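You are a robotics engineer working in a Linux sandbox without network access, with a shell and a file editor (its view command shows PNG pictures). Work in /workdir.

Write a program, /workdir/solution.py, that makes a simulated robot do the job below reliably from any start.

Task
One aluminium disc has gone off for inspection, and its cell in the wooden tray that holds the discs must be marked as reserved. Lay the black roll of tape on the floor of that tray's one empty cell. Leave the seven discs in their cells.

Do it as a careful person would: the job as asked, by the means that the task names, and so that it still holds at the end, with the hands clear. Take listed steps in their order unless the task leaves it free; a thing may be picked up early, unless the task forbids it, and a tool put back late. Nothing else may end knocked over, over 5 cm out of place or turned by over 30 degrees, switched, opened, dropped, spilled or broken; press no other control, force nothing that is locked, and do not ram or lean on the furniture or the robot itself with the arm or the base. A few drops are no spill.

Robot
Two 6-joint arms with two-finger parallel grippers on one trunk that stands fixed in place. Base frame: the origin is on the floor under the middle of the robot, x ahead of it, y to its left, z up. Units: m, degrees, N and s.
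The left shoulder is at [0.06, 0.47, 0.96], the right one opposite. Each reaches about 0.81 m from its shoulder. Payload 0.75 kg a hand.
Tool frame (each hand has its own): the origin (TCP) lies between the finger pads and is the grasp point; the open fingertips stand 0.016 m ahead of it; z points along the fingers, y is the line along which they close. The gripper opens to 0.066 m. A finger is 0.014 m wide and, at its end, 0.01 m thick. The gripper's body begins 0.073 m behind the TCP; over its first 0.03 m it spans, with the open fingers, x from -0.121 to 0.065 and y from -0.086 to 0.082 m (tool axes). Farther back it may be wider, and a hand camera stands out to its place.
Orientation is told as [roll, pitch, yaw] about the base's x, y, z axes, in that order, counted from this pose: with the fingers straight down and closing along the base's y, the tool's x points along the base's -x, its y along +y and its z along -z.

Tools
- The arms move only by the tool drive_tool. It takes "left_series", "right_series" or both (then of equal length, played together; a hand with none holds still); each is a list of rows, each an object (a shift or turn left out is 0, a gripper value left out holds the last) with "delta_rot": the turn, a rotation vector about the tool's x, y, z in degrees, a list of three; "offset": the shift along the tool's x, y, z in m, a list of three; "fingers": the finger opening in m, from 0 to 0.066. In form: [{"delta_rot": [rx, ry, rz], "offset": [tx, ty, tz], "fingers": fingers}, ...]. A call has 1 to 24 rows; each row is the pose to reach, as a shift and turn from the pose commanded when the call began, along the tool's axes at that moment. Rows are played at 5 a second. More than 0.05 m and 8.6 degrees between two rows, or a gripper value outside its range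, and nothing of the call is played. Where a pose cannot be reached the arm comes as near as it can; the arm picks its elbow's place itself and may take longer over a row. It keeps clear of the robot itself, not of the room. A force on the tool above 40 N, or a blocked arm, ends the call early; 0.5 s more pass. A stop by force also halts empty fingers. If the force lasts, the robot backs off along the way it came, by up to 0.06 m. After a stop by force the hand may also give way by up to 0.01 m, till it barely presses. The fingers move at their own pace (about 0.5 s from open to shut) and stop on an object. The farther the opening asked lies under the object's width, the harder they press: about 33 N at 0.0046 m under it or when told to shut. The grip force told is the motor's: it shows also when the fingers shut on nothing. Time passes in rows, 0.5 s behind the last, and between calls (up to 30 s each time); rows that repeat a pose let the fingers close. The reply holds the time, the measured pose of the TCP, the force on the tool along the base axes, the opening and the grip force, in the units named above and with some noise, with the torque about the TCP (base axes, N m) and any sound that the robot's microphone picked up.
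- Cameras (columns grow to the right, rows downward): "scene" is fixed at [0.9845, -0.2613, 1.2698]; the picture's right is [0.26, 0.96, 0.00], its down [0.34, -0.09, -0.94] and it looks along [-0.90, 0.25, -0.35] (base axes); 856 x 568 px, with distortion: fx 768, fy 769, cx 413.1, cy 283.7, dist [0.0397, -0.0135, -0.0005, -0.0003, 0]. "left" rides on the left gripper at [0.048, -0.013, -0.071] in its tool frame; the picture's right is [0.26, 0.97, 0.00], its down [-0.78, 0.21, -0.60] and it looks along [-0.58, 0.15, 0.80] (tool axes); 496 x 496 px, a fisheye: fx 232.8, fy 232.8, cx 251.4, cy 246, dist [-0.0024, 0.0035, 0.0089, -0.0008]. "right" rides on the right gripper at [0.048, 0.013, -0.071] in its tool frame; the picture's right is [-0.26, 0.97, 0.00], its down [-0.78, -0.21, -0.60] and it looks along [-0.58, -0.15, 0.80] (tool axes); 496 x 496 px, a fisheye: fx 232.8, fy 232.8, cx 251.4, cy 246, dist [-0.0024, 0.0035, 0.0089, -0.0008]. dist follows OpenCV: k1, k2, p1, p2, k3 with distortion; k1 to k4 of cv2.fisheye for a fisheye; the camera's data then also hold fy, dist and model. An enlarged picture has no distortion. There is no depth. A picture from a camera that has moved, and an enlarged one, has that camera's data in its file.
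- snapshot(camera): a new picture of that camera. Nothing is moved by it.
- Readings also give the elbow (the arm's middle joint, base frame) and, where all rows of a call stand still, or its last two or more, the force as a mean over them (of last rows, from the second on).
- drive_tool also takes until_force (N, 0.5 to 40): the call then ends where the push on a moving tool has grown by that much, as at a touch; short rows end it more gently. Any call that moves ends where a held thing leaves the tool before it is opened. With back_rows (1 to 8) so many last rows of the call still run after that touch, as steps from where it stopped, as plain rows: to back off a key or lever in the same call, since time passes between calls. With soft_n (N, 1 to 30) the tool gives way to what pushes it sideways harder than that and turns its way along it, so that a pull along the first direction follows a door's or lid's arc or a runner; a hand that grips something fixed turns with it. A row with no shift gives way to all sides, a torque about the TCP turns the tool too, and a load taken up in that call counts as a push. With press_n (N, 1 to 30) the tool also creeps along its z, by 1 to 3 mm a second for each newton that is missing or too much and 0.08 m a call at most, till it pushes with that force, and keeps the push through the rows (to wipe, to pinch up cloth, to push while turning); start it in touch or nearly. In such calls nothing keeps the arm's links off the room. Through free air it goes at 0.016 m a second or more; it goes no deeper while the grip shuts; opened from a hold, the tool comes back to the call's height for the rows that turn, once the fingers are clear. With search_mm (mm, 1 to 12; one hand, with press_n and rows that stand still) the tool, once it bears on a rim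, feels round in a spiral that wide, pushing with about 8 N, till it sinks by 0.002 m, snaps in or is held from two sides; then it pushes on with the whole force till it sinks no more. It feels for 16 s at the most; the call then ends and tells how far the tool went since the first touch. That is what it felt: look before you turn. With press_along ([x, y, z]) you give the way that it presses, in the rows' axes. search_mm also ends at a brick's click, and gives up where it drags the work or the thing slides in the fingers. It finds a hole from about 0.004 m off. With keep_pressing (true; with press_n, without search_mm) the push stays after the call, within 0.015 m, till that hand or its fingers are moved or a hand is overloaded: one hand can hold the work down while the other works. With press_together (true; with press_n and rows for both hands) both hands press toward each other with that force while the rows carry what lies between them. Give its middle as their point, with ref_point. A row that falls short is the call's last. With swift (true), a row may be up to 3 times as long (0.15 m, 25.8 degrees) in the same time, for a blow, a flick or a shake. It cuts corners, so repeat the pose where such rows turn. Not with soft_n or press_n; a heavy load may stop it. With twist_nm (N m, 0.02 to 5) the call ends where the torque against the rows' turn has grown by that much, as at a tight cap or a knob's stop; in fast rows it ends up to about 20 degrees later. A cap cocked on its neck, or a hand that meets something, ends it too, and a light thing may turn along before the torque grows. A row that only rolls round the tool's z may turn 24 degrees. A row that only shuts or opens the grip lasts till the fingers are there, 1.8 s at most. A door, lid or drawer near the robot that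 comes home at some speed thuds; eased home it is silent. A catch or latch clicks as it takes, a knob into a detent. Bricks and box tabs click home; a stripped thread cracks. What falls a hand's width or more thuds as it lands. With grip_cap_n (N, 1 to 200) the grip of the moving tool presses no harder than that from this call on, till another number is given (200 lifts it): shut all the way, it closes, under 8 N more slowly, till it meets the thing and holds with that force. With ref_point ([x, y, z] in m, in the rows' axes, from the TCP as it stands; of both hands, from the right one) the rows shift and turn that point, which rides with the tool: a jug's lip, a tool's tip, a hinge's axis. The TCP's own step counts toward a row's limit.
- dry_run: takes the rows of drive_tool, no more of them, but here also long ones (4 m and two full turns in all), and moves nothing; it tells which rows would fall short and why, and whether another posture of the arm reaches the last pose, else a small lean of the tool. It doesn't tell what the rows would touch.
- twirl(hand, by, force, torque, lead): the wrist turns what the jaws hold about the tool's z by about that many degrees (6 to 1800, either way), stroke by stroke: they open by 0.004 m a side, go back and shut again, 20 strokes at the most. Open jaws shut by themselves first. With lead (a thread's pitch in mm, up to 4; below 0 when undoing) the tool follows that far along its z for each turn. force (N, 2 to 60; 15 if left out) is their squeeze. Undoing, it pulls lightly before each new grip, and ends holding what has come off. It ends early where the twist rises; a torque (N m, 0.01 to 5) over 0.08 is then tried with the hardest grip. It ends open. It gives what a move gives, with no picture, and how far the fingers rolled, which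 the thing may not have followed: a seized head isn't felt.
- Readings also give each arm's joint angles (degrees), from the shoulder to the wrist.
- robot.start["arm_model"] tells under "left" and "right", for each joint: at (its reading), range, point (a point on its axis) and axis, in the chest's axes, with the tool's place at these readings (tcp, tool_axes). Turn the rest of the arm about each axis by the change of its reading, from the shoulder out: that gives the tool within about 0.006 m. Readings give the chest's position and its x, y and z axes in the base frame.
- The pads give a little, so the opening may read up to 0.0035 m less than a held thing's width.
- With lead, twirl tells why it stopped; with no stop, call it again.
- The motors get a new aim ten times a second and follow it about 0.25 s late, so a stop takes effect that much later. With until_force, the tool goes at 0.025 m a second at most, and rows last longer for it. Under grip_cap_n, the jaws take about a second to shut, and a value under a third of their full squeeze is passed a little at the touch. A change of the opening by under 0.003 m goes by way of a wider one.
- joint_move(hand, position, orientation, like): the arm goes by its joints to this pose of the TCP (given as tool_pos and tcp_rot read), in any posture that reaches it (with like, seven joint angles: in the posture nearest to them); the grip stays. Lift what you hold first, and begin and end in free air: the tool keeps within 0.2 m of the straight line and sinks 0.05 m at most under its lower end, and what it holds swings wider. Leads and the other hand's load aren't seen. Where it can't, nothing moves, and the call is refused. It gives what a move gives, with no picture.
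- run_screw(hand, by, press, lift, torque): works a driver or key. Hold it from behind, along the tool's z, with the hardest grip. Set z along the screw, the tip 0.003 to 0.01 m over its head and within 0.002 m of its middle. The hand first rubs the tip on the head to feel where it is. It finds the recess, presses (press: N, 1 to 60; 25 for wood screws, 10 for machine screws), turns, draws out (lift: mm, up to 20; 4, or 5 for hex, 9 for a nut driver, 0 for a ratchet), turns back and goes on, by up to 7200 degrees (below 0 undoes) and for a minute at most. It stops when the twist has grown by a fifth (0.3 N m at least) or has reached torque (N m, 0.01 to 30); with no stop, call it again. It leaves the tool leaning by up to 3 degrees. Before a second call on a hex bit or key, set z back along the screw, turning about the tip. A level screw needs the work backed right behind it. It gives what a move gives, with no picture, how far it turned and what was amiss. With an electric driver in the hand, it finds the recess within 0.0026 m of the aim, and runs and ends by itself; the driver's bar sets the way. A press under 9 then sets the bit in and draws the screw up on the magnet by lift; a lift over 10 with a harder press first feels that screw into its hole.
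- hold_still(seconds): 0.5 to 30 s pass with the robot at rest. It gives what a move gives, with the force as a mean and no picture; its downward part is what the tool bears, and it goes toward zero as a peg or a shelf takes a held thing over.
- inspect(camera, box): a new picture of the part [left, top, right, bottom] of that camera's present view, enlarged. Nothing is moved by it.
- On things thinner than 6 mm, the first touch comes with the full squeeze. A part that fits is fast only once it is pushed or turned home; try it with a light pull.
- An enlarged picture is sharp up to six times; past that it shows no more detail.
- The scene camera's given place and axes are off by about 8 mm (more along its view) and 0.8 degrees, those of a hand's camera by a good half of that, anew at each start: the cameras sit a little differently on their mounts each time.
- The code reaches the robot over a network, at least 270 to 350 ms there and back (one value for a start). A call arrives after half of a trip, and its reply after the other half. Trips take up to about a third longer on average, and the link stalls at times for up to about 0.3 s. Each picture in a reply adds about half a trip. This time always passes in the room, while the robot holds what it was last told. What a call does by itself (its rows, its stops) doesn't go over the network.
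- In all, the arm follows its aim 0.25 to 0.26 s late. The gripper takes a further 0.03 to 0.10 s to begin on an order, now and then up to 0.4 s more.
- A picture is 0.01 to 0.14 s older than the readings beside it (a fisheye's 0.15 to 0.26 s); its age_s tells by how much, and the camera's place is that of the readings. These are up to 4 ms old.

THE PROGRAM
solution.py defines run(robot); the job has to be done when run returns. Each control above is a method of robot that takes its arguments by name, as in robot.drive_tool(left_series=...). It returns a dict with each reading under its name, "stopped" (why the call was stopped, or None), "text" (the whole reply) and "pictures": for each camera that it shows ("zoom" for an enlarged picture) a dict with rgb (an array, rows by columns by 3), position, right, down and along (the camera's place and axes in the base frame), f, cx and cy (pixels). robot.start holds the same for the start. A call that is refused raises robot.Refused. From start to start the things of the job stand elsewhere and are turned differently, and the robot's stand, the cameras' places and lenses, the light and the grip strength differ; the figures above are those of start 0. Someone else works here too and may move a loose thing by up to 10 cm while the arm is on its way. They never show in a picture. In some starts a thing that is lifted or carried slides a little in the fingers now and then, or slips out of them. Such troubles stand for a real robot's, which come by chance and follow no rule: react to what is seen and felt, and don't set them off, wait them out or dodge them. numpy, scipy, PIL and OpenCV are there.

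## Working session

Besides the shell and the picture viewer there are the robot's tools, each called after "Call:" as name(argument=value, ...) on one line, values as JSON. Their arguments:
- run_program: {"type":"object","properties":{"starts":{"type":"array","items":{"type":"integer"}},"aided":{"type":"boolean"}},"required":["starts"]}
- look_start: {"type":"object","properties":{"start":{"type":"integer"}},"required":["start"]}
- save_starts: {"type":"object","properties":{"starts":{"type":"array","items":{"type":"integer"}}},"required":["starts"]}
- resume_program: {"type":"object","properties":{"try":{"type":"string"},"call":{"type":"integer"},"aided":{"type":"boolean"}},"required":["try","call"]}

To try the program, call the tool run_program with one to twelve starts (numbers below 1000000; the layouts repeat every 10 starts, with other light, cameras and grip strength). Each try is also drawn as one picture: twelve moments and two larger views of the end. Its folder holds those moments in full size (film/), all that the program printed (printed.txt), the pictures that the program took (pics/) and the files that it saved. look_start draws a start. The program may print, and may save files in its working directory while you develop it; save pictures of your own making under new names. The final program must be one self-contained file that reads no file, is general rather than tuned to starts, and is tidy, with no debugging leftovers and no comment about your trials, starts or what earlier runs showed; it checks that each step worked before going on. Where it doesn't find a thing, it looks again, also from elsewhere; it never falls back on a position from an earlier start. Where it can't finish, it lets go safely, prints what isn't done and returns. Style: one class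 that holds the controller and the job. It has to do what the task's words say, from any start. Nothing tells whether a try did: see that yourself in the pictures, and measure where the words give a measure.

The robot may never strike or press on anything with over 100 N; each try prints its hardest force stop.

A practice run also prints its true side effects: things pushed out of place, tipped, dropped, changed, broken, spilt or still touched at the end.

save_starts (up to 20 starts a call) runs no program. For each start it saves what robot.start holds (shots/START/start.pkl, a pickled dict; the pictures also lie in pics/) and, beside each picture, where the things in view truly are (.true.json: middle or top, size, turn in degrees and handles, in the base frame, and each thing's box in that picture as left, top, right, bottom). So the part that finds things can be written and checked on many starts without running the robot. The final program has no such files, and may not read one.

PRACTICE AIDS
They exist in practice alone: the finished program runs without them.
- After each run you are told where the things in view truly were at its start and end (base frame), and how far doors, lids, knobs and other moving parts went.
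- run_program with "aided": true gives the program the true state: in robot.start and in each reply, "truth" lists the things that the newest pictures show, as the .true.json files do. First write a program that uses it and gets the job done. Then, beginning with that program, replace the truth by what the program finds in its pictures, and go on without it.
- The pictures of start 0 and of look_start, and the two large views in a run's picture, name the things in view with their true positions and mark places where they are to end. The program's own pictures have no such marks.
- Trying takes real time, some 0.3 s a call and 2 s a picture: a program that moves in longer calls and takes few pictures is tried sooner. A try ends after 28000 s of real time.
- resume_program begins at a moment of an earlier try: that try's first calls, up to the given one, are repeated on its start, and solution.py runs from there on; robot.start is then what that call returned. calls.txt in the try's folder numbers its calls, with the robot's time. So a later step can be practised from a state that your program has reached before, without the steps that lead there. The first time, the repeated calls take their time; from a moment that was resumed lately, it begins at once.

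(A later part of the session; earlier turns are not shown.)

```bash
cd /workdir; cat dev/p0_head.py dev/p1_cam.py dev/p2_find.py
```

```text
"""Lay the black roll of tape on the floor of the disc tray's one empty cell."""
from contextlib import suppress
from itertools import chain, permutations

import cv2
import numpy as np
from scipy.optimize import least_squares
from scipy.spatial import cKDTree
from scipy.spatial.transform import Rotation


class TapeJob:
    """Finds roll and cell, pinches the roll by its wall, lays it down and checks the result.

    Lengths are in metres, in the base frame. Each picture is levelled on the table's hole grid,
    which also tells how far the arm's readings are off. A roll is its middle "p" and axis "n";
    a pose is a place p and a matrix R of axes.
    """

    # The things: heights and sizes.
    TABLE, HOLE_PITCH = 0.900, 0.0303
    CELL_FLOOR, WALL_TOP, DISC_TOP, PLYWOOD_TOP = 0.928, 0.940, 0.946, 0.924
    CELL_PITCH, CELL_HALF, DISC_RADIUS, PLYWOOD_RADIUS = 0.1155, 0.0545, 0.048, 0.045
    OUTER, INNER, HEIGHT = 0.036, 0.019, 0.019  # the roll's radii and height

    # The arms, and the fingers: their tips in the tool frame and how they widen behind these.
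    SHOULDER = {"left": np.array([0.06, 0.47, 0.96]), "right": np.array([0.06, -0.47, 0.96])}
    WRIST_REACH, HAND_LENGTH = 0.604, 0.200
    REST_JOINTS = [24, -15, 0, 80, 0, 116, 0]
    TIP_Z, TIP_NEAR, TIP_FAR = 0.0175, 0.0083, -0.0013
    FLARE_NEAR, FLARE_FAR, FLARE_BACK = 0.19, -0.42, 0.485

    # The job's settings.
    BENCH = ([0.55, 0], 0.7)  # middle and half the width of the square in which to seek the tray
    CRUISE = 1.11  # height of the tool while it looks about, clear of the tall plywood box
    CARRY, HOVER = 0.968, 0.956  # heights of the roll's underside on its way
    WIDE, PINCH, RELEASE, HELD = 0.066, 0.040, 0.031, (0.011, 0.028)  # finger openings
    SEARCH_MATCH, TRACK_MATCH = 0.69, 0.48  # least scores to find the roll and to follow it
    GLARE = np.log(255)  # light at which a picture has lost its colour
    LEANING, STEEP = np.cos(np.radians([25, 66]))  # upward part of a tilted roll's axis
    ATTEMPTS = 10

    UP = np.array([0.0, 0.0, 1.0])
    DOWN = np.diag([-1.0, 1.0, -1.0])  # tool axes with the fingers straight down
    # ------------------------------------------------------------------ geometry

    @staticmethod
    def turn(vector):
        return Rotation.from_rotvec(vector).as_matrix()

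    @classmethod
    def align(cls, start, end):
        """The smallest rotation that takes one unit vector to another."""
        axis = np.cross(start, end)
        sine = np.linalg.norm(axis)
        return cls.turn(axis / (sine + 1e-12) * np.arctan2(sine, np.dot(start, end)))

    @staticmethod
    def grid(*axes):
        return np.stack(np.meshgrid(*axes, indexing="ij"), -1).reshape(-1, len(axes))

    @staticmethod
    def spokes(count):
        """Level unit vectors, evenly spread round the circle."""
        angles = np.linspace(0, 2 * np.pi, count, endpoint=False)
        return np.c_[np.cos(angles), np.sin(angles), np.zeros(count)]

    @staticmethod
    def climb(score, start, spread, rounds=8, samples=120):
        """Maximises a score that rates many candidates at once; returns the best and its score."""
        random = np.random.default_rng(0)
        best, spread = np.array(start, float), np.array(spread, float)
        for _ in range(rounds):
            tries = best + random.normal(size=(samples, len(best))) * spread
            tries[0] = best
            scores = score(tries)
            best, spread = tries[scores.argmax()], spread * 0.7
        return best, scores.max()

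    # ------------------------------------------------------------------ pictures

    @staticmethod
    def project(view, points):
        """The pixels at which a camera sees these points."""
        x, y, z = np.moveaxis((points - view["p"]) @ view["R"], -1, 0)
        k = view["dist"]
        if view["model"] == "fisheye":
            off_axis = np.hypot(x, y) + 1e-12
            angle = np.minimum(np.arctan2(off_axis, z), 1.5)
            a2 = angle * angle
            scale = angle * (1 + a2 * (k[0] + a2 * (k[1] + a2 * (k[2] + a2 * k[3])))) / off_axis
            a, b = x * scale, y * scale
        else:
            x, y = x / np.maximum(z, 1e-3), y / np.maximum(z, 1e-3)
            r2 = np.minimum(x * x + y * y, 1.5)
            scale = 1 + r2 * (k[0] + r2 * (k[1] + r2 * k[4]))
            a = x * scale + 2 * k[2] * x * y + k[3] * (r2 + 2 * x * x)
            b = y * scale + 2 * k[3] * x * y + k[2] * (r2 + 2 * y * y)
        return np.stack([view["cx"] + view["f"] * a, view["cy"] + view["fy"] * b], -1)

    @staticmethod
    def sample(image, pixels):
        """An image's values at these pixels; 0 outside it."""
        flat = pixels.reshape(-1, 2).astype(np.float32)
        padded = np.resize(flat, (len(flat) // 1024 + 1, 1024, 2))
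        values = cv2.remap(image, padded, None, cv2.INTER_LINEAR, borderValue=0)
        return values.ravel()[:len(flat)].reshape(pixels.shape[:-1])

    def contrast(self, view, points, outward, reach, layer="light"):
        """The step in a picture layer across edge points, and whether these are in sight."""
        pixels = self.project(view, points)
        across = self.project(view, points + 0.001 * outward) - pixels
        across *= reach / (np.linalg.norm(across, axis=-1, keepdims=True) + 1e-9)
        step = self.sample(view[layer], pixels + across) - self.sample(view[layer], pixels - across)
        return step, self.sample(view["clear"], pixels)

    def top_view(self, view, layer, around, half, height, step):
        """A layer as seen from straight above on a level plane, and the plane's points."""
        ticks = np.arange(-half, half + step / 2, step)
        points = self.grid(around[0] + ticks, around[1] + ticks, [height])
        points = points.reshape(len(ticks), len(ticks), 3)
        pixels = self.project(view, points)
        return self.sample(view[layer], pixels), self.sample(view["clear"], pixels), points

    def make_view(self, picture):
        """Camera pose and the layers that the finders use: light (log), yellow and clear."""
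        rgb = cv2.GaussianBlur(picture["rgb"].astype(np.float32), (0, 0), 0.6)
        axes = np.array([picture["right"], picture["down"], picture["along"]]).T
        view = dict(picture, p=np.array(picture["position"], float), levelled=False,
                    R=Rotation.from_matrix(axes).as_matrix(), light=np.log(rgb.mean(2) + 8))
        rows, columns = np.indices(rgb.shape[:2])
        clear = np.zeros(rgb.shape[:2], np.float32)
        clear[3:-3, 3:-3] = 1
        if view["model"] == "fisheye":
            clear[np.hypot(columns - view["cx"], rows - view["cy"]) > 1.11 * view["f"]] = 0
        yellow = (rgb[..., 1] - rgb[..., 2]) / (rgb[..., 1] + rgb[..., 2] + 20)
        lit = (clear > 0) & (view["light"] >= np.median(view["light"][clear > 0]))
        view.update(clear=clear, yellow=yellow - np.percentile(yellow[lit], 25))
        return view

    def table_holes(self, view, around):
        """Small dark rounds on the table's plane."""
        light, clear, points = self.top_view(view, "light", around, 0.27, self.TABLE, 0.001)
        kernel = cv2.getStructuringElement(cv2.MORPH_ELLIPSE, (17, 17))
        ground = cv2.morphologyEx(cv2.GaussianBlur(light, (0, 0), 1), cv2.MORPH_CLOSE, kernel)
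        dark = (ground - light > 0.33) & (clear > 0.9)
        _, _, stats, middles = cv2.connectedComponentsWithStats(dark.astype(np.uint8))
        wide, high, area = stats[:, 2], stats[:, 3], stats[:, 4]
        compact = np.maximum(wide, high) < 1.6 * np.minimum(wide, high)
        middles = middles[compact & (area > 0.6 * wide * high) & (area > 20) & (area < 130)]
        return points[0, 0] + 0.001 * np.c_[middles[:, ::-1], np.zeros(len(middles))]

    def fit_hole_grid(self, view, around):
        """The turn that levels the camera, its height over the table and the grid's direction."""
        holes = self.table_holes(view, around)
        if len(holes) < 12:
            return None
        rays = holes - view["p"]
        gaps, near = cKDTree(holes).query(holes, 5)
        links = holes[near[:, 1:]] - holes[:, None]
        regular = np.abs(gaps[:, 1:] / self.HOLE_PITCH - 1) < 0.25
        cross = (np.exp(4j * np.arctan2(links[..., 1], links[..., 0])) * regular).sum(1)

        def indices(q, seed):
            """The holes in grid steps; q is tilt (2), height, direction, offset (2), stretch."""
            tilted = rays @ self.turn([q[0], q[1], 0]).T
            flat = tilted[:, :2] * (-q[2] / tilted[:, 2:])
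            flat = (flat - flat[seed]) @ self.turn([0, 0, q[3]])[:2, :2]
            return flat / self.HOLE_PITCH * [1 + q[6], 1 - q[6]] - q[4:6]

        best = None
        for seed in np.argsort(3 * np.linalg.norm(rays[:, :2], axis=1) - np.abs(cross))[:3]:
            if regular[seed].sum() < 2:
                continue
            height = -rays[seed, 2] * self.HOLE_PITCH / gaps[seed, 1:][regular[seed]].mean()
            q = np.array([0, 0, height, np.angle(cross[seed]) / 4, 0, 0, 0])
            for radius, slack in ((1.6, .25), (2.5, .2), (4, .2), (7, .15), (20, .12), (20, .06)):
                whole = np.round(indices(q, seed))
                miss = np.linalg.norm(indices(q, seed) - whole, axis=1)
                used = (np.linalg.norm(whole, axis=1) < radius) & (miss < slack)
                q = least_squares(
                    lambda q: np.r_[(indices(q, seed) - whole)[used].ravel(), 0.1 * q[:2], q[6]],
                    q, loss="soft_l1", f_scale=0.02, max_nfev=20).x
            spread = np.linalg.eigvalsh(np.cov(whole[used].T))[0] if used.sum() >= 12 else 0
            plausible = spread > 0.6 and np.hypot(*q[:2]) < 0.2
            if plausible and (best is None or used.sum() > best["count"]):
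                best = dict(count=used.sum(), tilt=self.turn([q[0], q[1], 0]), height=q[2],
                            direction=q[3], rays=rays[used])
        return best

    # ------------------------------------------------------------------ finding the cell

    def ring_means(self, view, layer, around, half, height, step, rings):
        """Means of a layer over rings (inner, outer radius) around each point of a level plane."""
        values, clear, points = self.top_view(view, layer, around, half, height, step)
        means = []
        for inner, outer in rings:
            ticks = np.arange(-int(outer / step), int(outer / step) + 1) * step
            radius = np.hypot(*np.meshgrid(ticks, ticks))
            kernel = ((radius >= inner) & (radius <= outer)).astype(np.float32)
            seen, total = (cv2.filter2D(image, -1, kernel / kernel.sum(),
                                        borderType=cv2.BORDER_CONSTANT)
                           for image in (clear, values * clear))
            means.append(np.where(seen > 0.4, total / np.maximum(seen, 0.4), np.nan))
        return points, means

    def find_discs(self, view, around, half):
        """Middles of the aluminium discs: grey rounds with a dark bore and wood all round."""
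        plane = (around, half, self.DISC_TOP, 0.002)
        points, (face, frame) = self.ring_means(view, "yellow", *plane, [(0, .044), (.051, .063)])
        _, (bore, boss) = self.ring_means(view, "light", *plane, [(0, .006), (.010, .017)])
        likely = (frame - face > 0.02) & (boss - bore > 0.15)
        rank = np.where(likely, (frame - face) / 0.03 + (boss - bore) / 0.4, 0).astype(np.float32)
        out = self.spokes(32)

        def edges(tries):
            middles = np.c_[tries, np.full(len(tries), self.DISC_TOP)][:, None]
            rim, seen_rim = self.contrast(view, middles + out * self.DISC_RADIUS, out, 2, "yellow")
            hole, seen_hole = self.contrast(view, middles + out * 0.0075, out, 1.5)
            return (np.tanh(rim / 0.06) * seen_rim + np.tanh(hole / 0.5) * seen_hole).mean(1)

        discs = []
        for middle in points[likely & (rank == cv2.dilate(rank, np.ones((31, 31))))]:
            pixels = self.project(view, middle + out[:, None] * np.arange(.01, .071, .003)[:, None])
            yellow, seen = self.sample(view["yellow"], pixels), self.sample(view["clear"], pixels)
            whole = seen.min(1) > 0.9
            if whole.sum() >= 14:
                step = yellow[whole, 13:].max(1) - yellow[whole, :11].max(1)
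                if (step > 0.02).mean() > 0.75:
                    discs.append(self.climb(edges, middle[:2], [0.002] * 2, 5, 40)[0])
        return np.reshape(discs, (-1, 2))

    def find_cell(self, view, around, half):
        """The walled, wooden, disc-less corner of a square of cells with two discs on its diagonal.

        Glare can bleach the wood; white counts as wood where no disc's dark bore is amid it.
        """
        discs = self.find_discs(view, around, half)
        patch = self.grid(*[np.linspace(-0.044, 0.044, 12)] * 2, [0.0])
        patch = patch[np.linalg.norm(patch, axis=1) < 0.045]
        central = np.linalg.norm(patch, axis=1) < 0.007

        def colours(middle, height):
            pixels = self.project(view, np.r_[middle[:2], height] + patch)
            clear, yellow, light = (self.sample(view[layer], pixels)
                                    for layer in ("clear", "yellow", "light"))
            return np.where(clear > 0.9, yellow, np.nan), light > self.GLARE

        cells = []
        for first, second in permutations(discs, 2):
            diagonal = second - first
            middle = (first + second + [-diagonal[1], diagonal[0]]) / 2
            if (abs(np.linalg.norm(diagonal) / self.CELL_PITCH / np.sqrt(2) - 1) > 0.15
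                    or np.linalg.norm(discs - middle, axis=1).min() < 0.06):
                continue
            cell = self.fit_tray(discs, middle, np.arctan2(*diagonal[::-1]) + np.pi / 4)
            grey = np.mean([np.nanmedian(colours(disc, self.DISC_TOP)[0])
                            for disc in (first, second)])
            yellow, white = colours(cell["p"], self.WALL_TOP)
            seen = np.isfinite(yellow)
            wood = (yellow > grey + 0.013) | (seen & white & white[central].all())
            if seen.mean() > 0.5 and wood.sum() > 0.3 * seen.sum() and self.walls(view, cell) >= 3:
                cells.append(dict(cell, score=wood.sum() / seen.sum()))
        return max(cells, key=lambda cell: cell["score"], default=None)

    def walls(self, view, cell):
        """How many of a cell's walls show as straight edges, which plain wood before it lacks."""
        strip = self.grid(np.arange(0.043, 0.071, 0.001), np.linspace(-0.04, 0.04, 17), [0.0])
        strip, count = strip.reshape(-1, 17, 3), 0
        for quarter in range(4):
            R = self.turn([0, 0, cell["yaw"] + quarter * np.pi / 2])
            points = np.r_[cell["p"][:2], self.WALL_TOP] + strip @ R.T
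            step, clear = self.contrast(view, points, R[:, 0], 1.2)
            step = step[:, clear.min(0) > 0.9]
            if step.shape[1] >= 8:
                count += np.percentile(np.r_[step, -step], 30, axis=1).max() > 0.07
        return count

    def fit_tray(self, discs, middle, yaw):
        """The cell's pose from the grid on which the discs lie, and the discs' grid places."""
        steps = (discs - middle) @ self.turn([0, 0, yaw])[:2, :2] / self.CELL_PITCH
        places = np.round(steps)
        on_grid = np.linalg.norm(steps - places, axis=1) < 0.25
        near = on_grid & (np.abs(places).max(1) <= 1)
        model, seen = places[near] @ [1, 1j] * self.CELL_PITCH, discs[near] @ [1, 1j]
        yaw = np.angle(np.vdot(model - model.mean(), seen - seen.mean()))
        middle = seen.mean() - model.mean() * np.exp(1j * yaw)
        return dict(p=np.array([middle.real, middle.imag, self.CELL_FLOOR]), yaw=yaw,
                    places=places[on_grid])

    # ------------------------------------------------------------------ finding the roll

    def roll_score(self, view, middles, normals, reach, count=48):
        """How well rolls in these poses match the picture's edges, from 0 to 1.

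        In a view marked as glossy, the roll's upper face may outshine what lies behind it.
        """
        normals = normals * np.sign(((view["p"] - middles) * normals).sum(-1, keepdims=True))
        first = np.cross(normals, [0.61, 0.79, 0.05])
        first /= np.linalg.norm(first, axis=-1, keepdims=True)
        angles = np.linspace(0, 2 * np.pi, count, endpoint=False)[:, None]
        out = first[:, None] * np.cos(angles) + np.cross(normals, first)[:, None] * np.sin(angles)
        rise = normals[:, None] * self.HEIGHT
        top = middles[:, None] + rise / 2
        rim = top + out * (self.OUTER - 0.0003)
        facing = ((view["p"] - rim) * out).sum(-1) > 0
        outline, seen_outline = self.contrast(view, rim - rise * facing[..., None], out, reach)
        if view.get("glossy"):
            outline = np.where(facing, outline, np.abs(outline))
        shoulder, seen_shoulder = self.contrast(view, rim, out, reach)
        bore, seen_bore = self.contrast(view, top + out * self.INNER, out, reach)
        seen_shoulder = 0.5 * seen_shoulder * facing
        total = (np.tanh(outline / 0.5) * seen_outline
                 + np.tanh(np.abs(shoulder) / 0.3) * seen_shoulder
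                 + 0.5 * np.tanh(np.abs(bore) / 0.3) * seen_bore).sum(-1)
        weight = (seen_outline + seen_shoulder + 0.5 * seen_bore).sum(-1)
        return total / np.maximum(weight, 0.8 * count)

    def fit_roll(self, view, middle, normal, level=False):
        """Refines a roll's pose; a level one keeps its height and axis."""
        across = self.align(self.UP, normal)[:, :2].T
        free = np.array([1, 1, 0, 0, 0] if level else [1, 1, 1, 40, 40])

        def axes(tries):
            normals = normal + tries[:, 3:] @ across
            return normals / np.linalg.norm(normals, axis=1, keepdims=True)

        best = np.r_[middle, 0, 0]
        wide = max(4, 0.0035 * view["f"] / np.linalg.norm(middle - view["p"]))
        for reach, spread, rounds in ((wide, 0.004, 4), (wide / 2, 0.002, 4), (1.5, 0.001, 6)):
            best, score = self.climb(lambda t: self.roll_score(view, t[:, :3], axes(t), reach),
                                     best, spread * free, rounds, 40 if level else 100)
        return dict(p=best[:3], n=axes(best[None])[0], score=score, level=level)

    def settle(self, view, roll):
        """Takes a roll as lying flat on the table or the cell's floor if that fits as well."""
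        ray = (roll["p"] - view["p"]) / (roll["p"] - view["p"])[2]
        fits = [dict(roll, n=roll["n"] * np.sign(roll["n"][2] or 1), score=roll["score"] - 0.05)]
        for base in (self.TABLE, self.CELL_FLOOR):
            rise = base + self.HEIGHT / 2 - roll["p"][2]
            if abs(rise) < 0.016:
                flat = self.fit_roll(view, roll["p"] + ray * rise, self.UP, True)
                if base == self.TABLE or self.wall_gap(flat) > -0.003:
                    fits.append(flat)
        return max(fits, key=lambda fit: fit["score"])

    def wall_gap(self, roll):
        """How far a level roll stays inside the cell's nearest wall."""
        offset = (roll["p"] - self.cell["p"]) @ self.turn([0, 0, self.cell["yaw"]])
        return self.CELL_HALF - self.OUTER - np.abs(offset[:2]).max()

    def find_roll(self, view, around, half):
        """The roll in any pose on the table or the tray, or None."""
        plane = (around, half, self.TABLE + self.HEIGHT / 2, 0.004)
        points, (blob, ground) = self.ring_means(view, "light", *plane, [(0, .034), (.046, .066)])
        darkness = np.nan_to_num(ground - blob).astype(np.float32)
        peaks = (darkness > 0.1) & (darkness == cv2.dilate(darkness, np.ones((11, 11))))
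        normals = np.array([self.UP] + [self.attitude(heading, lean)[:, 2] for lean in (22, 48, 75)
                                        for heading in range(0, 360, 45)])
        offsets = self.grid(*[np.arange(-0.015, 0.016, 0.005)] * 2, [0.0])
        guesses = []
        for peak in points[peaks][np.argsort(-darkness[peaks])][:12]:
            ray = (peak - view["p"]) / (peak - view["p"])[2]
            flat = np.concatenate([peak + ray * rise + offsets for rise in (0, 0.028, 0.046)])
            middles = np.r_[flat, np.tile(peak + ray * 0.028 + offsets, (len(normals), 1))]
            axes = np.r_[np.tile(self.UP, (len(flat), 1)), np.repeat(normals, len(offsets), 0)]
            scores = self.roll_score(view, middles, axes, 4, 16).reshape(-1, len(offsets))
            for group in np.argsort(-scores.max(1))[:4]:
                index = group * len(offsets) + scores[group].argmax()
                guesses.append((scores[group].max(), middles[index], axes[index]))
        guesses.sort(key=lambda guess: -guess[0])
        fits = [self.fit_roll(view, middle, axis) for _, middle, axis in guesses[:7]]
        best = max((fit for fit in fits if -0.005 < fit["p"][2] - self.TABLE < 0.1),
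                   key=lambda fit: self.evidence(view, fit), default=None)
        if best and self.evidence(view, best) > self.SEARCH_MATCH:
            return self.settle(view, best)
        return None

    def fit_hold(self, view, held):
        """The roll's pose in the tool frame; it may have slid along the pads or turned on them."""
        view = dict(view, glossy=True)
        wall = np.sign(held["p"][1]) * 0.026

        def axes(tries):
            lean, skew = tries[:, 3], tries[:, 4]
            return np.c_[-np.sin(lean), skew, -np.cos(lean)] / np.hypot(1, skew)[:, None]

        def score(tries, reach):
            strain = ((tries[:, 1] - wall) / 0.01) ** 2 + (tries[:, 4] / 0.3) ** 2
            return self.roll_score(view, tries[:, :3], axes(tries), reach) - strain

        before = np.array([held["p"][0], wall, held["p"][2], self.lean_of(held), 0])
        slides = before + self.grid(np.arange(-0.016, 0.017, 0.004), [0],
                                    np.arange(-0.008, 0.021, 0.004),
                                    np.radians(np.arange(-40, 41, 8)), [0])
        fits = []
        for best in [before, *slides[np.argsort(-score(slides, 8))[:4]]]:
            for reach, spread, rounds in ((4, 0.0025, 4), (1.5, 0.001, 6)):
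                best, value = self.climb(lambda tries: score(tries, reach), best,
                                         spread * np.array([1, 0.4, 1, 30, 15]), rounds, 100)
            fits.append(dict(p=best[:3], n=axes(best[None])[0], score=value))
        return max(fits, key=lambda fit: fit["score"])

    @staticmethod
    def lean_of(held):
        """The angle by which the fingers lean when a roll, held so, is level."""
        return np.arctan2(-held["n"][0], -held["n"][2])

    def evidence(self, view, roll):
        """A fit's edge score, raised where its face is dark and lowered where it isn't plain."""
        face = roll["n"] * np.sign((view["p"] - roll["p"]) @ roll["n"]) * self.HEIGHT / 2
        pixels = self.project(view, self.circle(roll, (self.OUTER + self.INNER) / 2) + face)
        light = self.sample(view["light"], pixels)[self.sample(view["clear"], pixels) > 0.9]
        if len(light) < 6:
            return 0
        darkness = np.percentile(view["light"][view["clear"] > 0], 75) - np.median(light)
        return roll["score"] + 0.25 * min(darkness, 0.8) - 1.5 * max(light.std() - 0.1, 0)

    def circle(self, roll, radius):
        """Points round a roll's axis, in its middle plane."""
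        return roll["p"] + radius * self.spokes(24) @ self.align(self.UP, roll["n"]).T
```

```bash
cd /workdir; cat dev/p3_hand.py dev/p4_plan.py
```

```text
    # ------------------------------------------------------------------ the hand and its camera

    @classmethod
    def attitude(cls, heading, lean):
        """Tool axes with the fingers leaning toward the heading and closing across it."""
        return Rotation.from_euler("yz", [-lean, heading], degrees=True).as_matrix() @ cls.DOWN

    def bearing(self, hand, point):
        """The heading from the hand's shoulder to a point."""
        away = point - self.SHOULDER[hand]
        return np.degrees(np.arctan2(away[1], away[0]))

    def reading(self, hand):
        """The tool's place and axes as the robot reads them."""
        angles = Rotation.from_euler("xyz", self.state[hand + "_tcp_rot"], degrees=True)
        return np.array(self.state[hand + "_tool_pos"]), angles.as_matrix() @ self.DOWN

    def pose(self, hand):
        """The tool's true pose: its reading, corrected by what the last picture showed."""
        p, R = self.reading(hand)
        return p + self.UP * self.lift_error[hand], R @ self.turn_error[hand]

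    def opening(self, hand):
        return self.state[hand + "_grip_width"]

    def finger_points(self, side, opening, depths):
        """The corners of one finger's cross-sections at these distances from its tip."""
        points = []
        for depth in depths:
            back = 0.001 + self.FLARE_BACK * depth + (0.008 if depth > 0.046 else 0)
            near = self.TIP_NEAR + self.FLARE_NEAR * depth + (0.001 if depth > 0.046 else 0)
            far = self.TIP_FAR + self.FLARE_FAR * depth
            points += [[x, side * (opening / 2 + y), self.TIP_Z - depth]
                       for x in (far, near) for y in (0, back)]
        return np.array(points)

    def tool_view(self, view, hand):
        """The same picture with the camera's pose in the tool frame."""
        return dict(view, p=self.lens_p[hand] + self.lens_shift[hand], R=self.lens_R[hand])

    def calibrate_lens(self, hand, views):
        """Finds where the camera truly sits from the outline of the wide open fingertips."""
        points, outward = [], []
        for side in (-1, 1):
            near = np.array([self.TIP_NEAR, side * (self.WIDE / 2 + 0.0005), self.TIP_Z])
            far = np.array([self.TIP_FAR, near[1], self.TIP_Z])
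            near_edge = 0.025 * np.array([self.FLARE_NEAR, side * self.FLARE_BACK, -1])
            far_edge = 0.025 * np.array([self.FLARE_FAR, side * 0.12, -1])
            for share in np.linspace(0.04, 1, 12):
                points += [near + share * near_edge, far + share * far_edge,
                           near + share * (far - near)]
                outward += [[1, 0, 0], [0, -side, 0], [0, -side, 0]]
        points, outward = np.array(points), np.array(outward)
        brightest = np.max([view["light"] for view in views], 0)
        view = dict(views[0], p=self.lens_p[hand], R=self.lens_R[hand], light=brightest)

        def score(shifts, reach):
            step, _ = self.contrast(view, points - shifts[:, None], outward, reach)
            return np.tanh(step / 0.8).mean(1)

        shifts = self.grid(*[np.arange(-0.015, 0.0151, 0.0015)] * 3)
        rough = shifts[score(shifts, 3).argmax()]
        shift, value = self.climb(lambda tries: score(tries, 1.3), rough, [0.0015] * 3)
        if value > max(self.lens_score[hand], 0.45):
            self.lens_shift[hand], self.lens_score[hand] = shift, value

    def hide(self, view, points):
        """Marks the part of a picture that these points enclose as out of sight."""
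        outline = cv2.convexHull(np.round(self.project(view, points)).astype(np.int32))
        cv2.fillConvexPoly(view["clear"], outline, 0)
        cv2.polylines(view["clear"], [outline], True, 0, 6)

    def look(self, hand):
        """A picture from the hand, with the fingers masked and the camera's true pose."""
        view = self.make_view(self.robot.snapshot(camera=hand)["pictures"][hand])
        if self.opening(hand) > self.WIDE - 0.001 and len(self.open_views[hand]) < 4:
            self.open_views[hand].append(view)
            self.calibrate_lens(hand, self.open_views[hand])
        inside = self.tool_view(view, hand)
        view["clear"][int(view["cy"] + 0.8 * view["f"]):] = 0
        for side in (-1, 1):
            for depths in (np.linspace(0, 0.045, 4), np.linspace(0.047, 0.085, 4)):
                self.hide(inside, self.finger_points(side, self.opening(hand), depths))

        read_R = view["R"] @ self.lens_R[hand].T
        read_p = view["p"] - read_R @ self.lens_p[hand]

        def place_camera():
            p, R = read_p + self.UP * self.lift_error[hand], read_R @ self.turn_error[hand]
            view.update(p=p + R @ inside["p"], R=R @ inside["R"], tool=(p, R))

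        place_camera()
        holes = self.fit_hole_grid(view, view["p"] + 0.08 * view["R"][:, 2])
        if holes:
            swing = 0.0
            if self.grid_direction is not None:
                swing = np.angle(np.exp(4j * (self.grid_direction - holes["direction"]))) / 4
            R = self.turn([0, 0, swing]) @ holes["tilt"] @ view["tool"][1]
            lift = self.TABLE + holes["height"] - (R @ inside["p"])[2] - read_p[2]
            if Rotation.from_matrix(read_R.T @ R).magnitude() < 0.22 and abs(lift) < 0.05:
                self.turn_error[hand], self.lift_error[hand] = read_R.T @ R, lift
                place_camera()
                rays = holes["rays"] @ (self.turn([0, 0, swing]) @ holes["tilt"]).T
                view.update(levelled=True, holes=view["p"] - rays * holes["height"] / rays[:, 2:])
        return view

    def look_at_scene(self):
        view = self.make_view(self.robot.snapshot(camera="scene")["pictures"]["scene"])
        view.update(self.scene_pose)
        return view

    # ------------------------------------------------------------------ moving

    def drive(self, hand, p, R, pace):
        """One call toward a true pose; tells why it was stopped. Sag cancels out of the rows."""
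        here, axes = self.pose(hand)
        shift = self.reachable(hand, p, R) - here
        spin = Rotation.from_matrix(axes.T @ R).as_rotvec()
        count = int(max(np.linalg.norm(shift) / pace, np.degrees(np.linalg.norm(spin)) / 5)) + 1
        rows = []
        for share in np.arange(1, min(count, 23) + 1) / count:
            place = self.reachable(hand, here + share * shift, axes @ self.turn(share * spin))
            rows.append(dict(offset=(self.turn_error[hand] @ axes.T @ (place - here)).tolist(),
                             delta_rot=np.degrees(self.turn_error[hand] @ spin * share).tolist()))
        self.state = self.robot.drive_tool(**{hand + "_series": rows + rows[-1:]})
        return self.state["stopped"]

    def set_fingers(self, hand, opening):
        rows = [dict(fingers=float(opening))] * 2
        self.state = self.robot.drive_tool(**{hand + "_series": rows})

    def holds_roll(self, hand):
        return self.HELD[0] < self.opening(hand) < self.HELD[1]

    def reach_margin(self, hand, p, R):
        """How far the wrist stays inside the arm's reach at a true pose of the tool."""
        along = R @ self.turn_error[hand][2]
        wrist = p - self.UP * self.lift_error[hand] - self.HAND_LENGTH * along
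        return self.WRIST_REACH - np.linalg.norm(wrist - self.SHOULDER[hand])

    def reachable(self, hand, p, R, margin=0.004):
        """The place, drawn level toward the shoulder as far as the arm's reach asks."""
        inward = self.attitude(self.bearing(hand, p), 0)[:, 0]
        for _ in range(4):
            p = p + inward * max(margin - self.reach_margin(hand, p, R), 0)
        return p

    def rise(self, hand, height):
        """Goes straight up to at least this height."""
        start, R = self.pose(hand)
        pace = 0.008 if self.holds_roll(hand) else 0.02
        for _ in range(4):
            if self.pose(hand)[0][2] > height - 0.004:
                return True
            if self.drive(hand, np.r_[start[:2], height], R, pace):
                break
        return self.pose(hand)[0][2] > height - 0.008

    def glide(self, hand, p, R, height):
        """Goes till it is over a place, at this height; False if something holds it up.

        Joint friction lets the tool sink when it sets off sideways, so shut fingers, which work
        low, go in short stages that make good the height lost and keep any height gained.
        """
        shut = self.opening(hand) < self.HELD[1]
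        stage, pace = (0.025, 0.012) if shut else (0.3, 0.03)
        for _ in range(30):
            here, axes = self.pose(hand)
            level = max(here[2], height) if shut else height
            way = self.reachable(hand, np.r_[p[:2], level], R)[:2] - here[:2]
            spin = Rotation.from_matrix(R @ axes.T).as_rotvec()
            length = max(np.linalg.norm(way), 0.1 * np.linalg.norm(spin))
            if length < 0.008:
                return True
            share = 1 / np.ceil(length / stage)
            goal, axes = np.r_[here[:2] + share * way, level], self.turn(share * spin) @ axes
            goal = self.reachable(hand, goal, axes)
            stopped = self.drive(hand, goal, axes, pace)
            if stopped or np.linalg.norm((goal - self.pose(hand)[0])[:2]) > 0.02:
                break
        return False

    def lower(self, hand, p, R, axis):
        """Comes down on a pose in short steps till it is there or bears; tells what is left."""
        free, stalls = None, 0
        left = (self.pose(hand)[0] - p) @ axis
        for _ in range(int(left / 0.004) + 8):
            here, axes = self.pose(hand)
            aside = p - here + left * axis
            step = (aside * (np.linalg.norm(aside) > 0.0025)
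                    - axis * np.clip(left, 0.003, max(0.005, left / 4)))
            if Rotation.from_matrix(axes.T @ R).magnitude() > 0.04:
                axes = R
            if left < 0.001 or stalls == 2 or self.drive(hand, here + step, axes, 0.005):
                break
            gained = (here - self.pose(hand)[0]) @ axis
            left -= gained
            push = np.array(self.state[hand + "_contact_force"]) @ axis
            if gained > 0.003:
                free = min(free or np.inf, max(push, 7))
            if push > (free or 10) + 10:
                break
            stalls = stalls + 1 if gained < 0.0012 and push > (free or 8) + 1.5 else 0
        return (self.pose(hand)[0] - p) @ axis

    def travel(self, hand, p, R, height):
        """Goes to over a pose at no less than this height, higher if something is in the way."""
        here, axes = self.pose(hand)
        spin = Rotation.from_matrix(R @ axes.T).as_rotvec()
        for height in height + np.arange(0, 0.16, 0.05):
            start, end = np.r_[here[:2], max(here[2], height)], np.r_[p[:2], height]
            if all(self.room(start + share * (end - start), self.turn(share * spin) @ axes,
                             self.opening(hand)) > 0 for share in np.linspace(0.1, 0.9, 6)):
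                break
        return any(self.rise(hand, height) and self.glide(hand, p, R, height) for _ in range(2))

    def miss(self, hand, p, R):
        """How far the tool is from a pose, with its turn reckoned at 0.1 m."""
        here, axes = self.pose(hand)
        return np.linalg.norm(p - here) + 0.1 * Rotation.from_matrix(axes.T @ R).magnitude()

    def fly(self, hand, p, R):
        """Takes the empty hand up to cruising height, then to a pose; False if it stays far off."""
        self.rise(hand, self.DISC_TOP + 0.05)
        here, axes = self.pose(hand)
        above = self.reachable(hand, np.r_[here[:2], max(here[2], self.CRUISE)], axes, 0.03)
        for goal in ((above, axes), (p, R)):
            for _ in range(3):
                if self.miss(hand, *goal) < 0.02 or self.drive(hand, *goal, 0.03):
                    break
        return self.miss(hand, p, R) < 0.06

    def park(self, hand):
        """Takes an arm up and back to its own side; by its joints if rows don't get it there."""
        rest = np.array([0.28, np.sign(self.SHOULDER[hand][1]) * 0.37, self.TABLE + 0.30])
        heading = float(self.bearing(hand, rest))
        if not any(self.fly(hand, rest, self.attitude(heading, 0)) for _ in range(2)):
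            self.state = self.robot.joint_move(hand=hand, position=rest.tolist(),
                                               orientation=[0, 0, heading], like=self.REST_JOINTS)
            if self.miss(hand, rest, self.attitude(heading, 0)) > 0.06:
                raise RuntimeError(f"the {hand} arm is held up")

    def take_hand(self, hand):
        """Makes this hand the working one, with the other out of its way."""
        if hand != self.hand:
            self.park("left" if hand == "right" else "right")
            self.hand = hand

    def view_from(self, target, swing=0, slant=0):
        """Looks at a place from as near to this slant, 0 being straight above, as the arm can."""
        hand = self.hand
        for lean in range(slant, 55, 5):
            R = self.attitude(self.bearing(hand, target) + swing, lean)
            p = target - R @ self.lens_p[hand]
            p += R[:, 2] * (self.CRUISE - p[2]) / R[2, 2]
            if self.reach_margin(hand, p, R) > 0.03:
                break
        p = self.reachable(hand, p, R, 0.03)
        if not self.fly(hand, p, R):
            self.park(hand)
            self.fly(hand, p, R)
        return self.look(hand)

    def sweep(self):
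        """Pictures of the whole bench from high up."""
        for hand in sorted(self.SHOULDER, key=lambda hand: hand != self.hand):
            for heading in np.array([-65, -40, -10, 25]) * np.sign(self.SHOULDER[hand][1]):
                ahead = -self.attitude(heading, 0)[:, 0]
                p = np.r_[(self.SHOULDER[hand] + 0.42 * ahead)[:2], self.CRUISE + 0.03]
                self.take_hand(hand)
                self.fly(hand, p, self.attitude(heading, 25))
                yield self.look(hand)

    # ------------------------------------------------------------------ planning

    def find_plywood_discs(self, view, around):
        """Middles of the pale plywood rounds near a place; they differ little in colour."""
        points, (face, frame) = self.ring_means(
            view, "light", around, 0.16, self.PLYWOOD_TOP, 0.003, [(0.03, 0.042), (0.048, 0.056)])
        rank = np.nan_to_num(face - frame).astype(np.float32)
        out = self.spokes(24)

        def edges(tries):
            rims = np.insert(tries, 2, self.PLYWOOD_TOP, 1)[:, None] + out * self.PLYWOOD_RADIUS
            step, seen = self.contrast(view, rims, out, 2)
            return (np.tanh(-step / 0.2) * seen).sum(1) / np.maximum(seen.sum(1), 16)

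        peaks = points[(rank > 0.08) & (rank == cv2.dilate(rank, np.ones((21, 21))))]
        fits = [self.climb(edges, peak[:2], [0.003] * 2, 5, 40) for peak in peaks]
        return [middle for middle, score in fits if score > 0.68]

    def map_obstacles(self, views, around):
        """Points that fill the tray, and wooden things that stand on the table in all pictures."""
        axes = self.turn([0, 0, self.cell["yaw"]])
        origin = np.r_[self.cell["p"][:2], 0]
        ticks = np.arange(-0.0605, 0.0606, 0.0055)
        block = self.grid(ticks, ticks, np.linspace(self.TABLE + 0.004, self.WALL_TOP, 7))
        in_wall = np.abs(block[:, :2]).max(1) > self.CELL_HALF
        disc = self.grid(ticks, ticks, [self.DISC_TOP])
        disc = disc[np.hypot(disc[:, 0], disc[:, 1]) < self.DISC_RADIUS + 0.003]
        places = self.cell["places"]
        tray = [block[in_wall]] + [np.r_[block, disc] + np.r_[place * self.CELL_PITCH, 0]
                                   for place in places]
        tray = np.concatenate(tray) @ axes.T + origin

        ticks, heights = np.arange(-0.45, 0.451, 0.01), self.TABLE + np.arange(0.008, 0.17, 0.015)
        space = (self.grid(ticks, ticks, heights) + origin).reshape(-1, len(heights), 3)
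        space = space[cKDTree(tray[:, :2]).query(space[:, 0, :2])[0] > 0.06]
        wooden, empty = np.zeros(space.shape[:2]), np.zeros(space.shape[:2], bool)
        for view in views:
            pixels = self.project(view, space)
            clear, yellow, light = (self.sample(view[layer], pixels)
                                    for layer in ("clear", "yellow", "light"))
            wooden += (clear > 0.9) & (yellow > 0.04)
            empty |= (clear > 0.9) & (yellow < 0.015) & (light < self.GLARE)
        standing = (wooden >= 2) & ~np.logical_or.accumulate(empty, 1)
        standing &= wooden[:, :1] >= 1
        for middle in self.find_plywood_discs(views[-1], around):
            inside = np.linalg.norm(space[..., :2] - middle, axis=2) < self.PLYWOOD_RADIUS + 0.003
            standing |= inside & (heights < self.PLYWOOD_TOP)
        self.obstacles = cKDTree(np.r_[tray, space[standing]])

    def room(self, p, R, opening):
        """The hand's clearance from obstacles and table, as a share of what is comfortable."""
        depths = [0, 0.008, 0.016, 0.025, 0.035, 0.045, 0.055, 0.07]
        fingers = np.concatenate([self.finger_points(side, opening, depths) for side in (-1, 1)])
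        body = self.grid(np.linspace(-0.121, 0.065, 10), np.linspace(-0.086, 0.086, 9), [-0.073])
        fingers, body = p + fingers @ R.T, p + body @ R.T
        finger_gap = self.obstacles.query(fingers, distance_upper_bound=0.03)[0].min()
        body_gap = self.obstacles.query(body, distance_upper_bound=0.04)[0].min()
        return min((finger_gap - 0.003) / 0.009, (body_gap - 0.008) / 0.02,
                   (body[:, 2].min() - self.TABLE - 0.003) / 0.015, 1)

    def hold(self, lean, side):
        """The roll's middle and axis in the tool frame, with one finger central in its bore."""
        slope = np.radians(lean)
        depth = 0.015 - 0.002 * lean / 45
        tip = self.TIP_NEAR - self.TIP_FAR
        rear = -depth * np.tan(slope + np.arctan(self.FLARE_NEAR))
        front = tip * np.cos(slope) + (depth - tip * np.sin(slope)) * max(
            np.tan(-np.arctan(self.FLARE_FAR) - slope), 0)
        ahead = (rear + front) / 2 + 0.004 * np.sin(slope)
        middle = np.array([ahead, side * 0.0245, depth - self.HEIGHT / 2])
        R = self.attitude(0, lean)
        return dict(p=[self.TIP_NEAR, 0, self.TIP_Z] + R.T @ middle, n=R.T @ self.UP)

    def tool_for(self, held, middle, normal, heading, extra_lean=0.0):
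        """The tool pose that puts a roll, held so, at this place with this axis."""
        level = self.attitude(heading, np.degrees(self.lean_of(held)))
        R = self.align(level @ held["n"], normal) @ level
        R = self.attitude(heading, extra_lean) @ self.attitude(heading, 0).T @ R
        return middle - R @ held["p"], R

    def rate(self, hand, p, R, opening, lift):
        """Worst of reach and room at a pose and over it: 1 is comfortable, below 0 won't do."""
        margin = min(self.reach_margin(hand, p + self.UP * h, R) for h in (0, lift))
        reach = min(margin / 0.012, 0.85 + 0.15 * margin / 0.04)
        return reach if reach < 0 else min(reach, self.room(p, R, opening))

    def laying_pose(self, held, spot, way):
        """The tool pose at which a roll, held so and laid in this way, touches down on a spot."""
        slant = np.radians(abs(way["extra_lean"]))
        height = self.HEIGHT / 2 * np.cos(slant) + self.OUTER * np.sin(slant)
        middle = spot + way["shift"] + self.UP * height
        return self.tool_for(held, middle, self.UP, way["heading"], way["extra_lean"])

    def plan_laying(self, hand, held, spot, extra_leans=(0, 4, 8)):
        """The best way to lay a roll, held so, on a spot, or None."""
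        bearing = self.bearing(hand, spot)
        inward = self.attitude(bearing, 0)[:, 0]
        options = self.grid(np.arange(-60, 61, 15), extra_leans, [0, 0.004, 0.008], [0, 0.004])
        costs = np.abs(options) @ [0.001, 0.03, 25, 15]
        best, bar, order = None, -np.inf, np.argsort(costs)
        for (swing, extra_lean, short, aside), cost in zip(options[order], costs[order]):
            if 1 - cost <= bar:
                break
            across = np.sign(held["p"][1]) * self.attitude(bearing + swing, 0)[:, 1]
            way = dict(heading=bearing + swing, extra_lean=extra_lean,
                       shift=short * inward + aside * across)
            p, R = self.laying_pose(held, spot, way)
            rating = self.rate(hand, p, R, self.RELEASE, self.HOVER - spot[2])
            if rating >= 0 and rating - cost > bar:
                best, bar = dict(way, score=rating - cost), rating - cost
        return best

    def plan_grasp(self, hand, roll, spot):
        """The grasp that is best both for picking the roll up and for laying it on the spot."""
        bearing = self.bearing(hand, roll["p"])
        lift = max(self.HOVER + self.HEIGHT / 2 - roll["p"][2], 0.03)
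        best = dict(score=-np.inf)
        for lean in range(0, 56, 5):
            for side in (-1, 1):
                effort = 0.004 * lean + 0.0006 * max(lean - 35, 0) ** 2
                if 1 - effort <= best["score"]:
                    return best
                kind, held = (hand, side, lean // 15), self.hold(lean, side)
                effort += 0.08 * max(self.grasps_tried.count(kind) - 1, 0)
                way = self.plan_laying(hand, held, spot)
                for swing in np.arange(-90, 91, 15) if way else []:
                    cost = effort + 0.001 * abs(swing) + 1 - way["score"]
                    if 1 - cost > best["score"]:
                        p, R = self.tool_for(held, roll["p"], roll["n"], bearing + swing)
                        rating = self.rate(hand, p, R, self.PINCH, lift)
                        if rating >= 0 and rating - cost > best["score"]:
                            best = dict(score=rating - cost, hand=hand, roll=roll, held=held,
                                        spot=spot, heading=bearing + swing, kind=kind)
        return best

    def best_plan(self, roll, spot):
        """The best grasp with either hand, the working one being preferred."""
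        plans = [self.plan_grasp(hand, roll, spot) for hand in self.SHOULDER]
        return max(plans, key=lambda plan: plan["score"] + 0.1 * (plan.get("hand") == self.hand))

    def free_spots(self, views, roll):
        """Bare places on the table, told by a full square of holes, nearest to the roll first."""
        def distance(spot):
            return np.linalg.norm(spot - roll["p"])

        spots = [roll["p"]]
        for holes in (view["holes"] for view in views if view["levelled"]):
            near = np.linalg.norm(holes[:, None] - holes, axis=2) < 1.6 * self.HOLE_PITCH
            for spot in sorted(holes[near.sum(1) >= 9], key=distance):
                if np.linalg.norm(spots - spot, axis=1).min() > 0.055:
                    spots.append(spot)
        return sorted(spots[1:], key=distance)[:8]

    def choose_plan(self, roll, views):
        """Straight to the cell if that is comfortable, else first to a better spot on the table."""
        plan = self.best_plan(roll, self.cell["p"])
        for spot in self.free_spots(views, roll) if plan["score"] < 0.1 else []:
            there = dict(p=spot + self.UP * self.HEIGHT / 2, n=self.UP)
            if self.best_plan(there, self.cell["p"])["score"] > 0.25:
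                relay = self.best_plan(roll, spot)
                if relay["score"] > plan["score"]:
                    return relay
        return plan if "hand" in plan else None

    def nearest_hand(self, *places):
        """The hand that has the least far to reach for all of these places."""
        return min(self.SHOULDER,
                   key=lambda hand: np.linalg.norm(places - self.SHOULDER[hand], axis=1).max())
```

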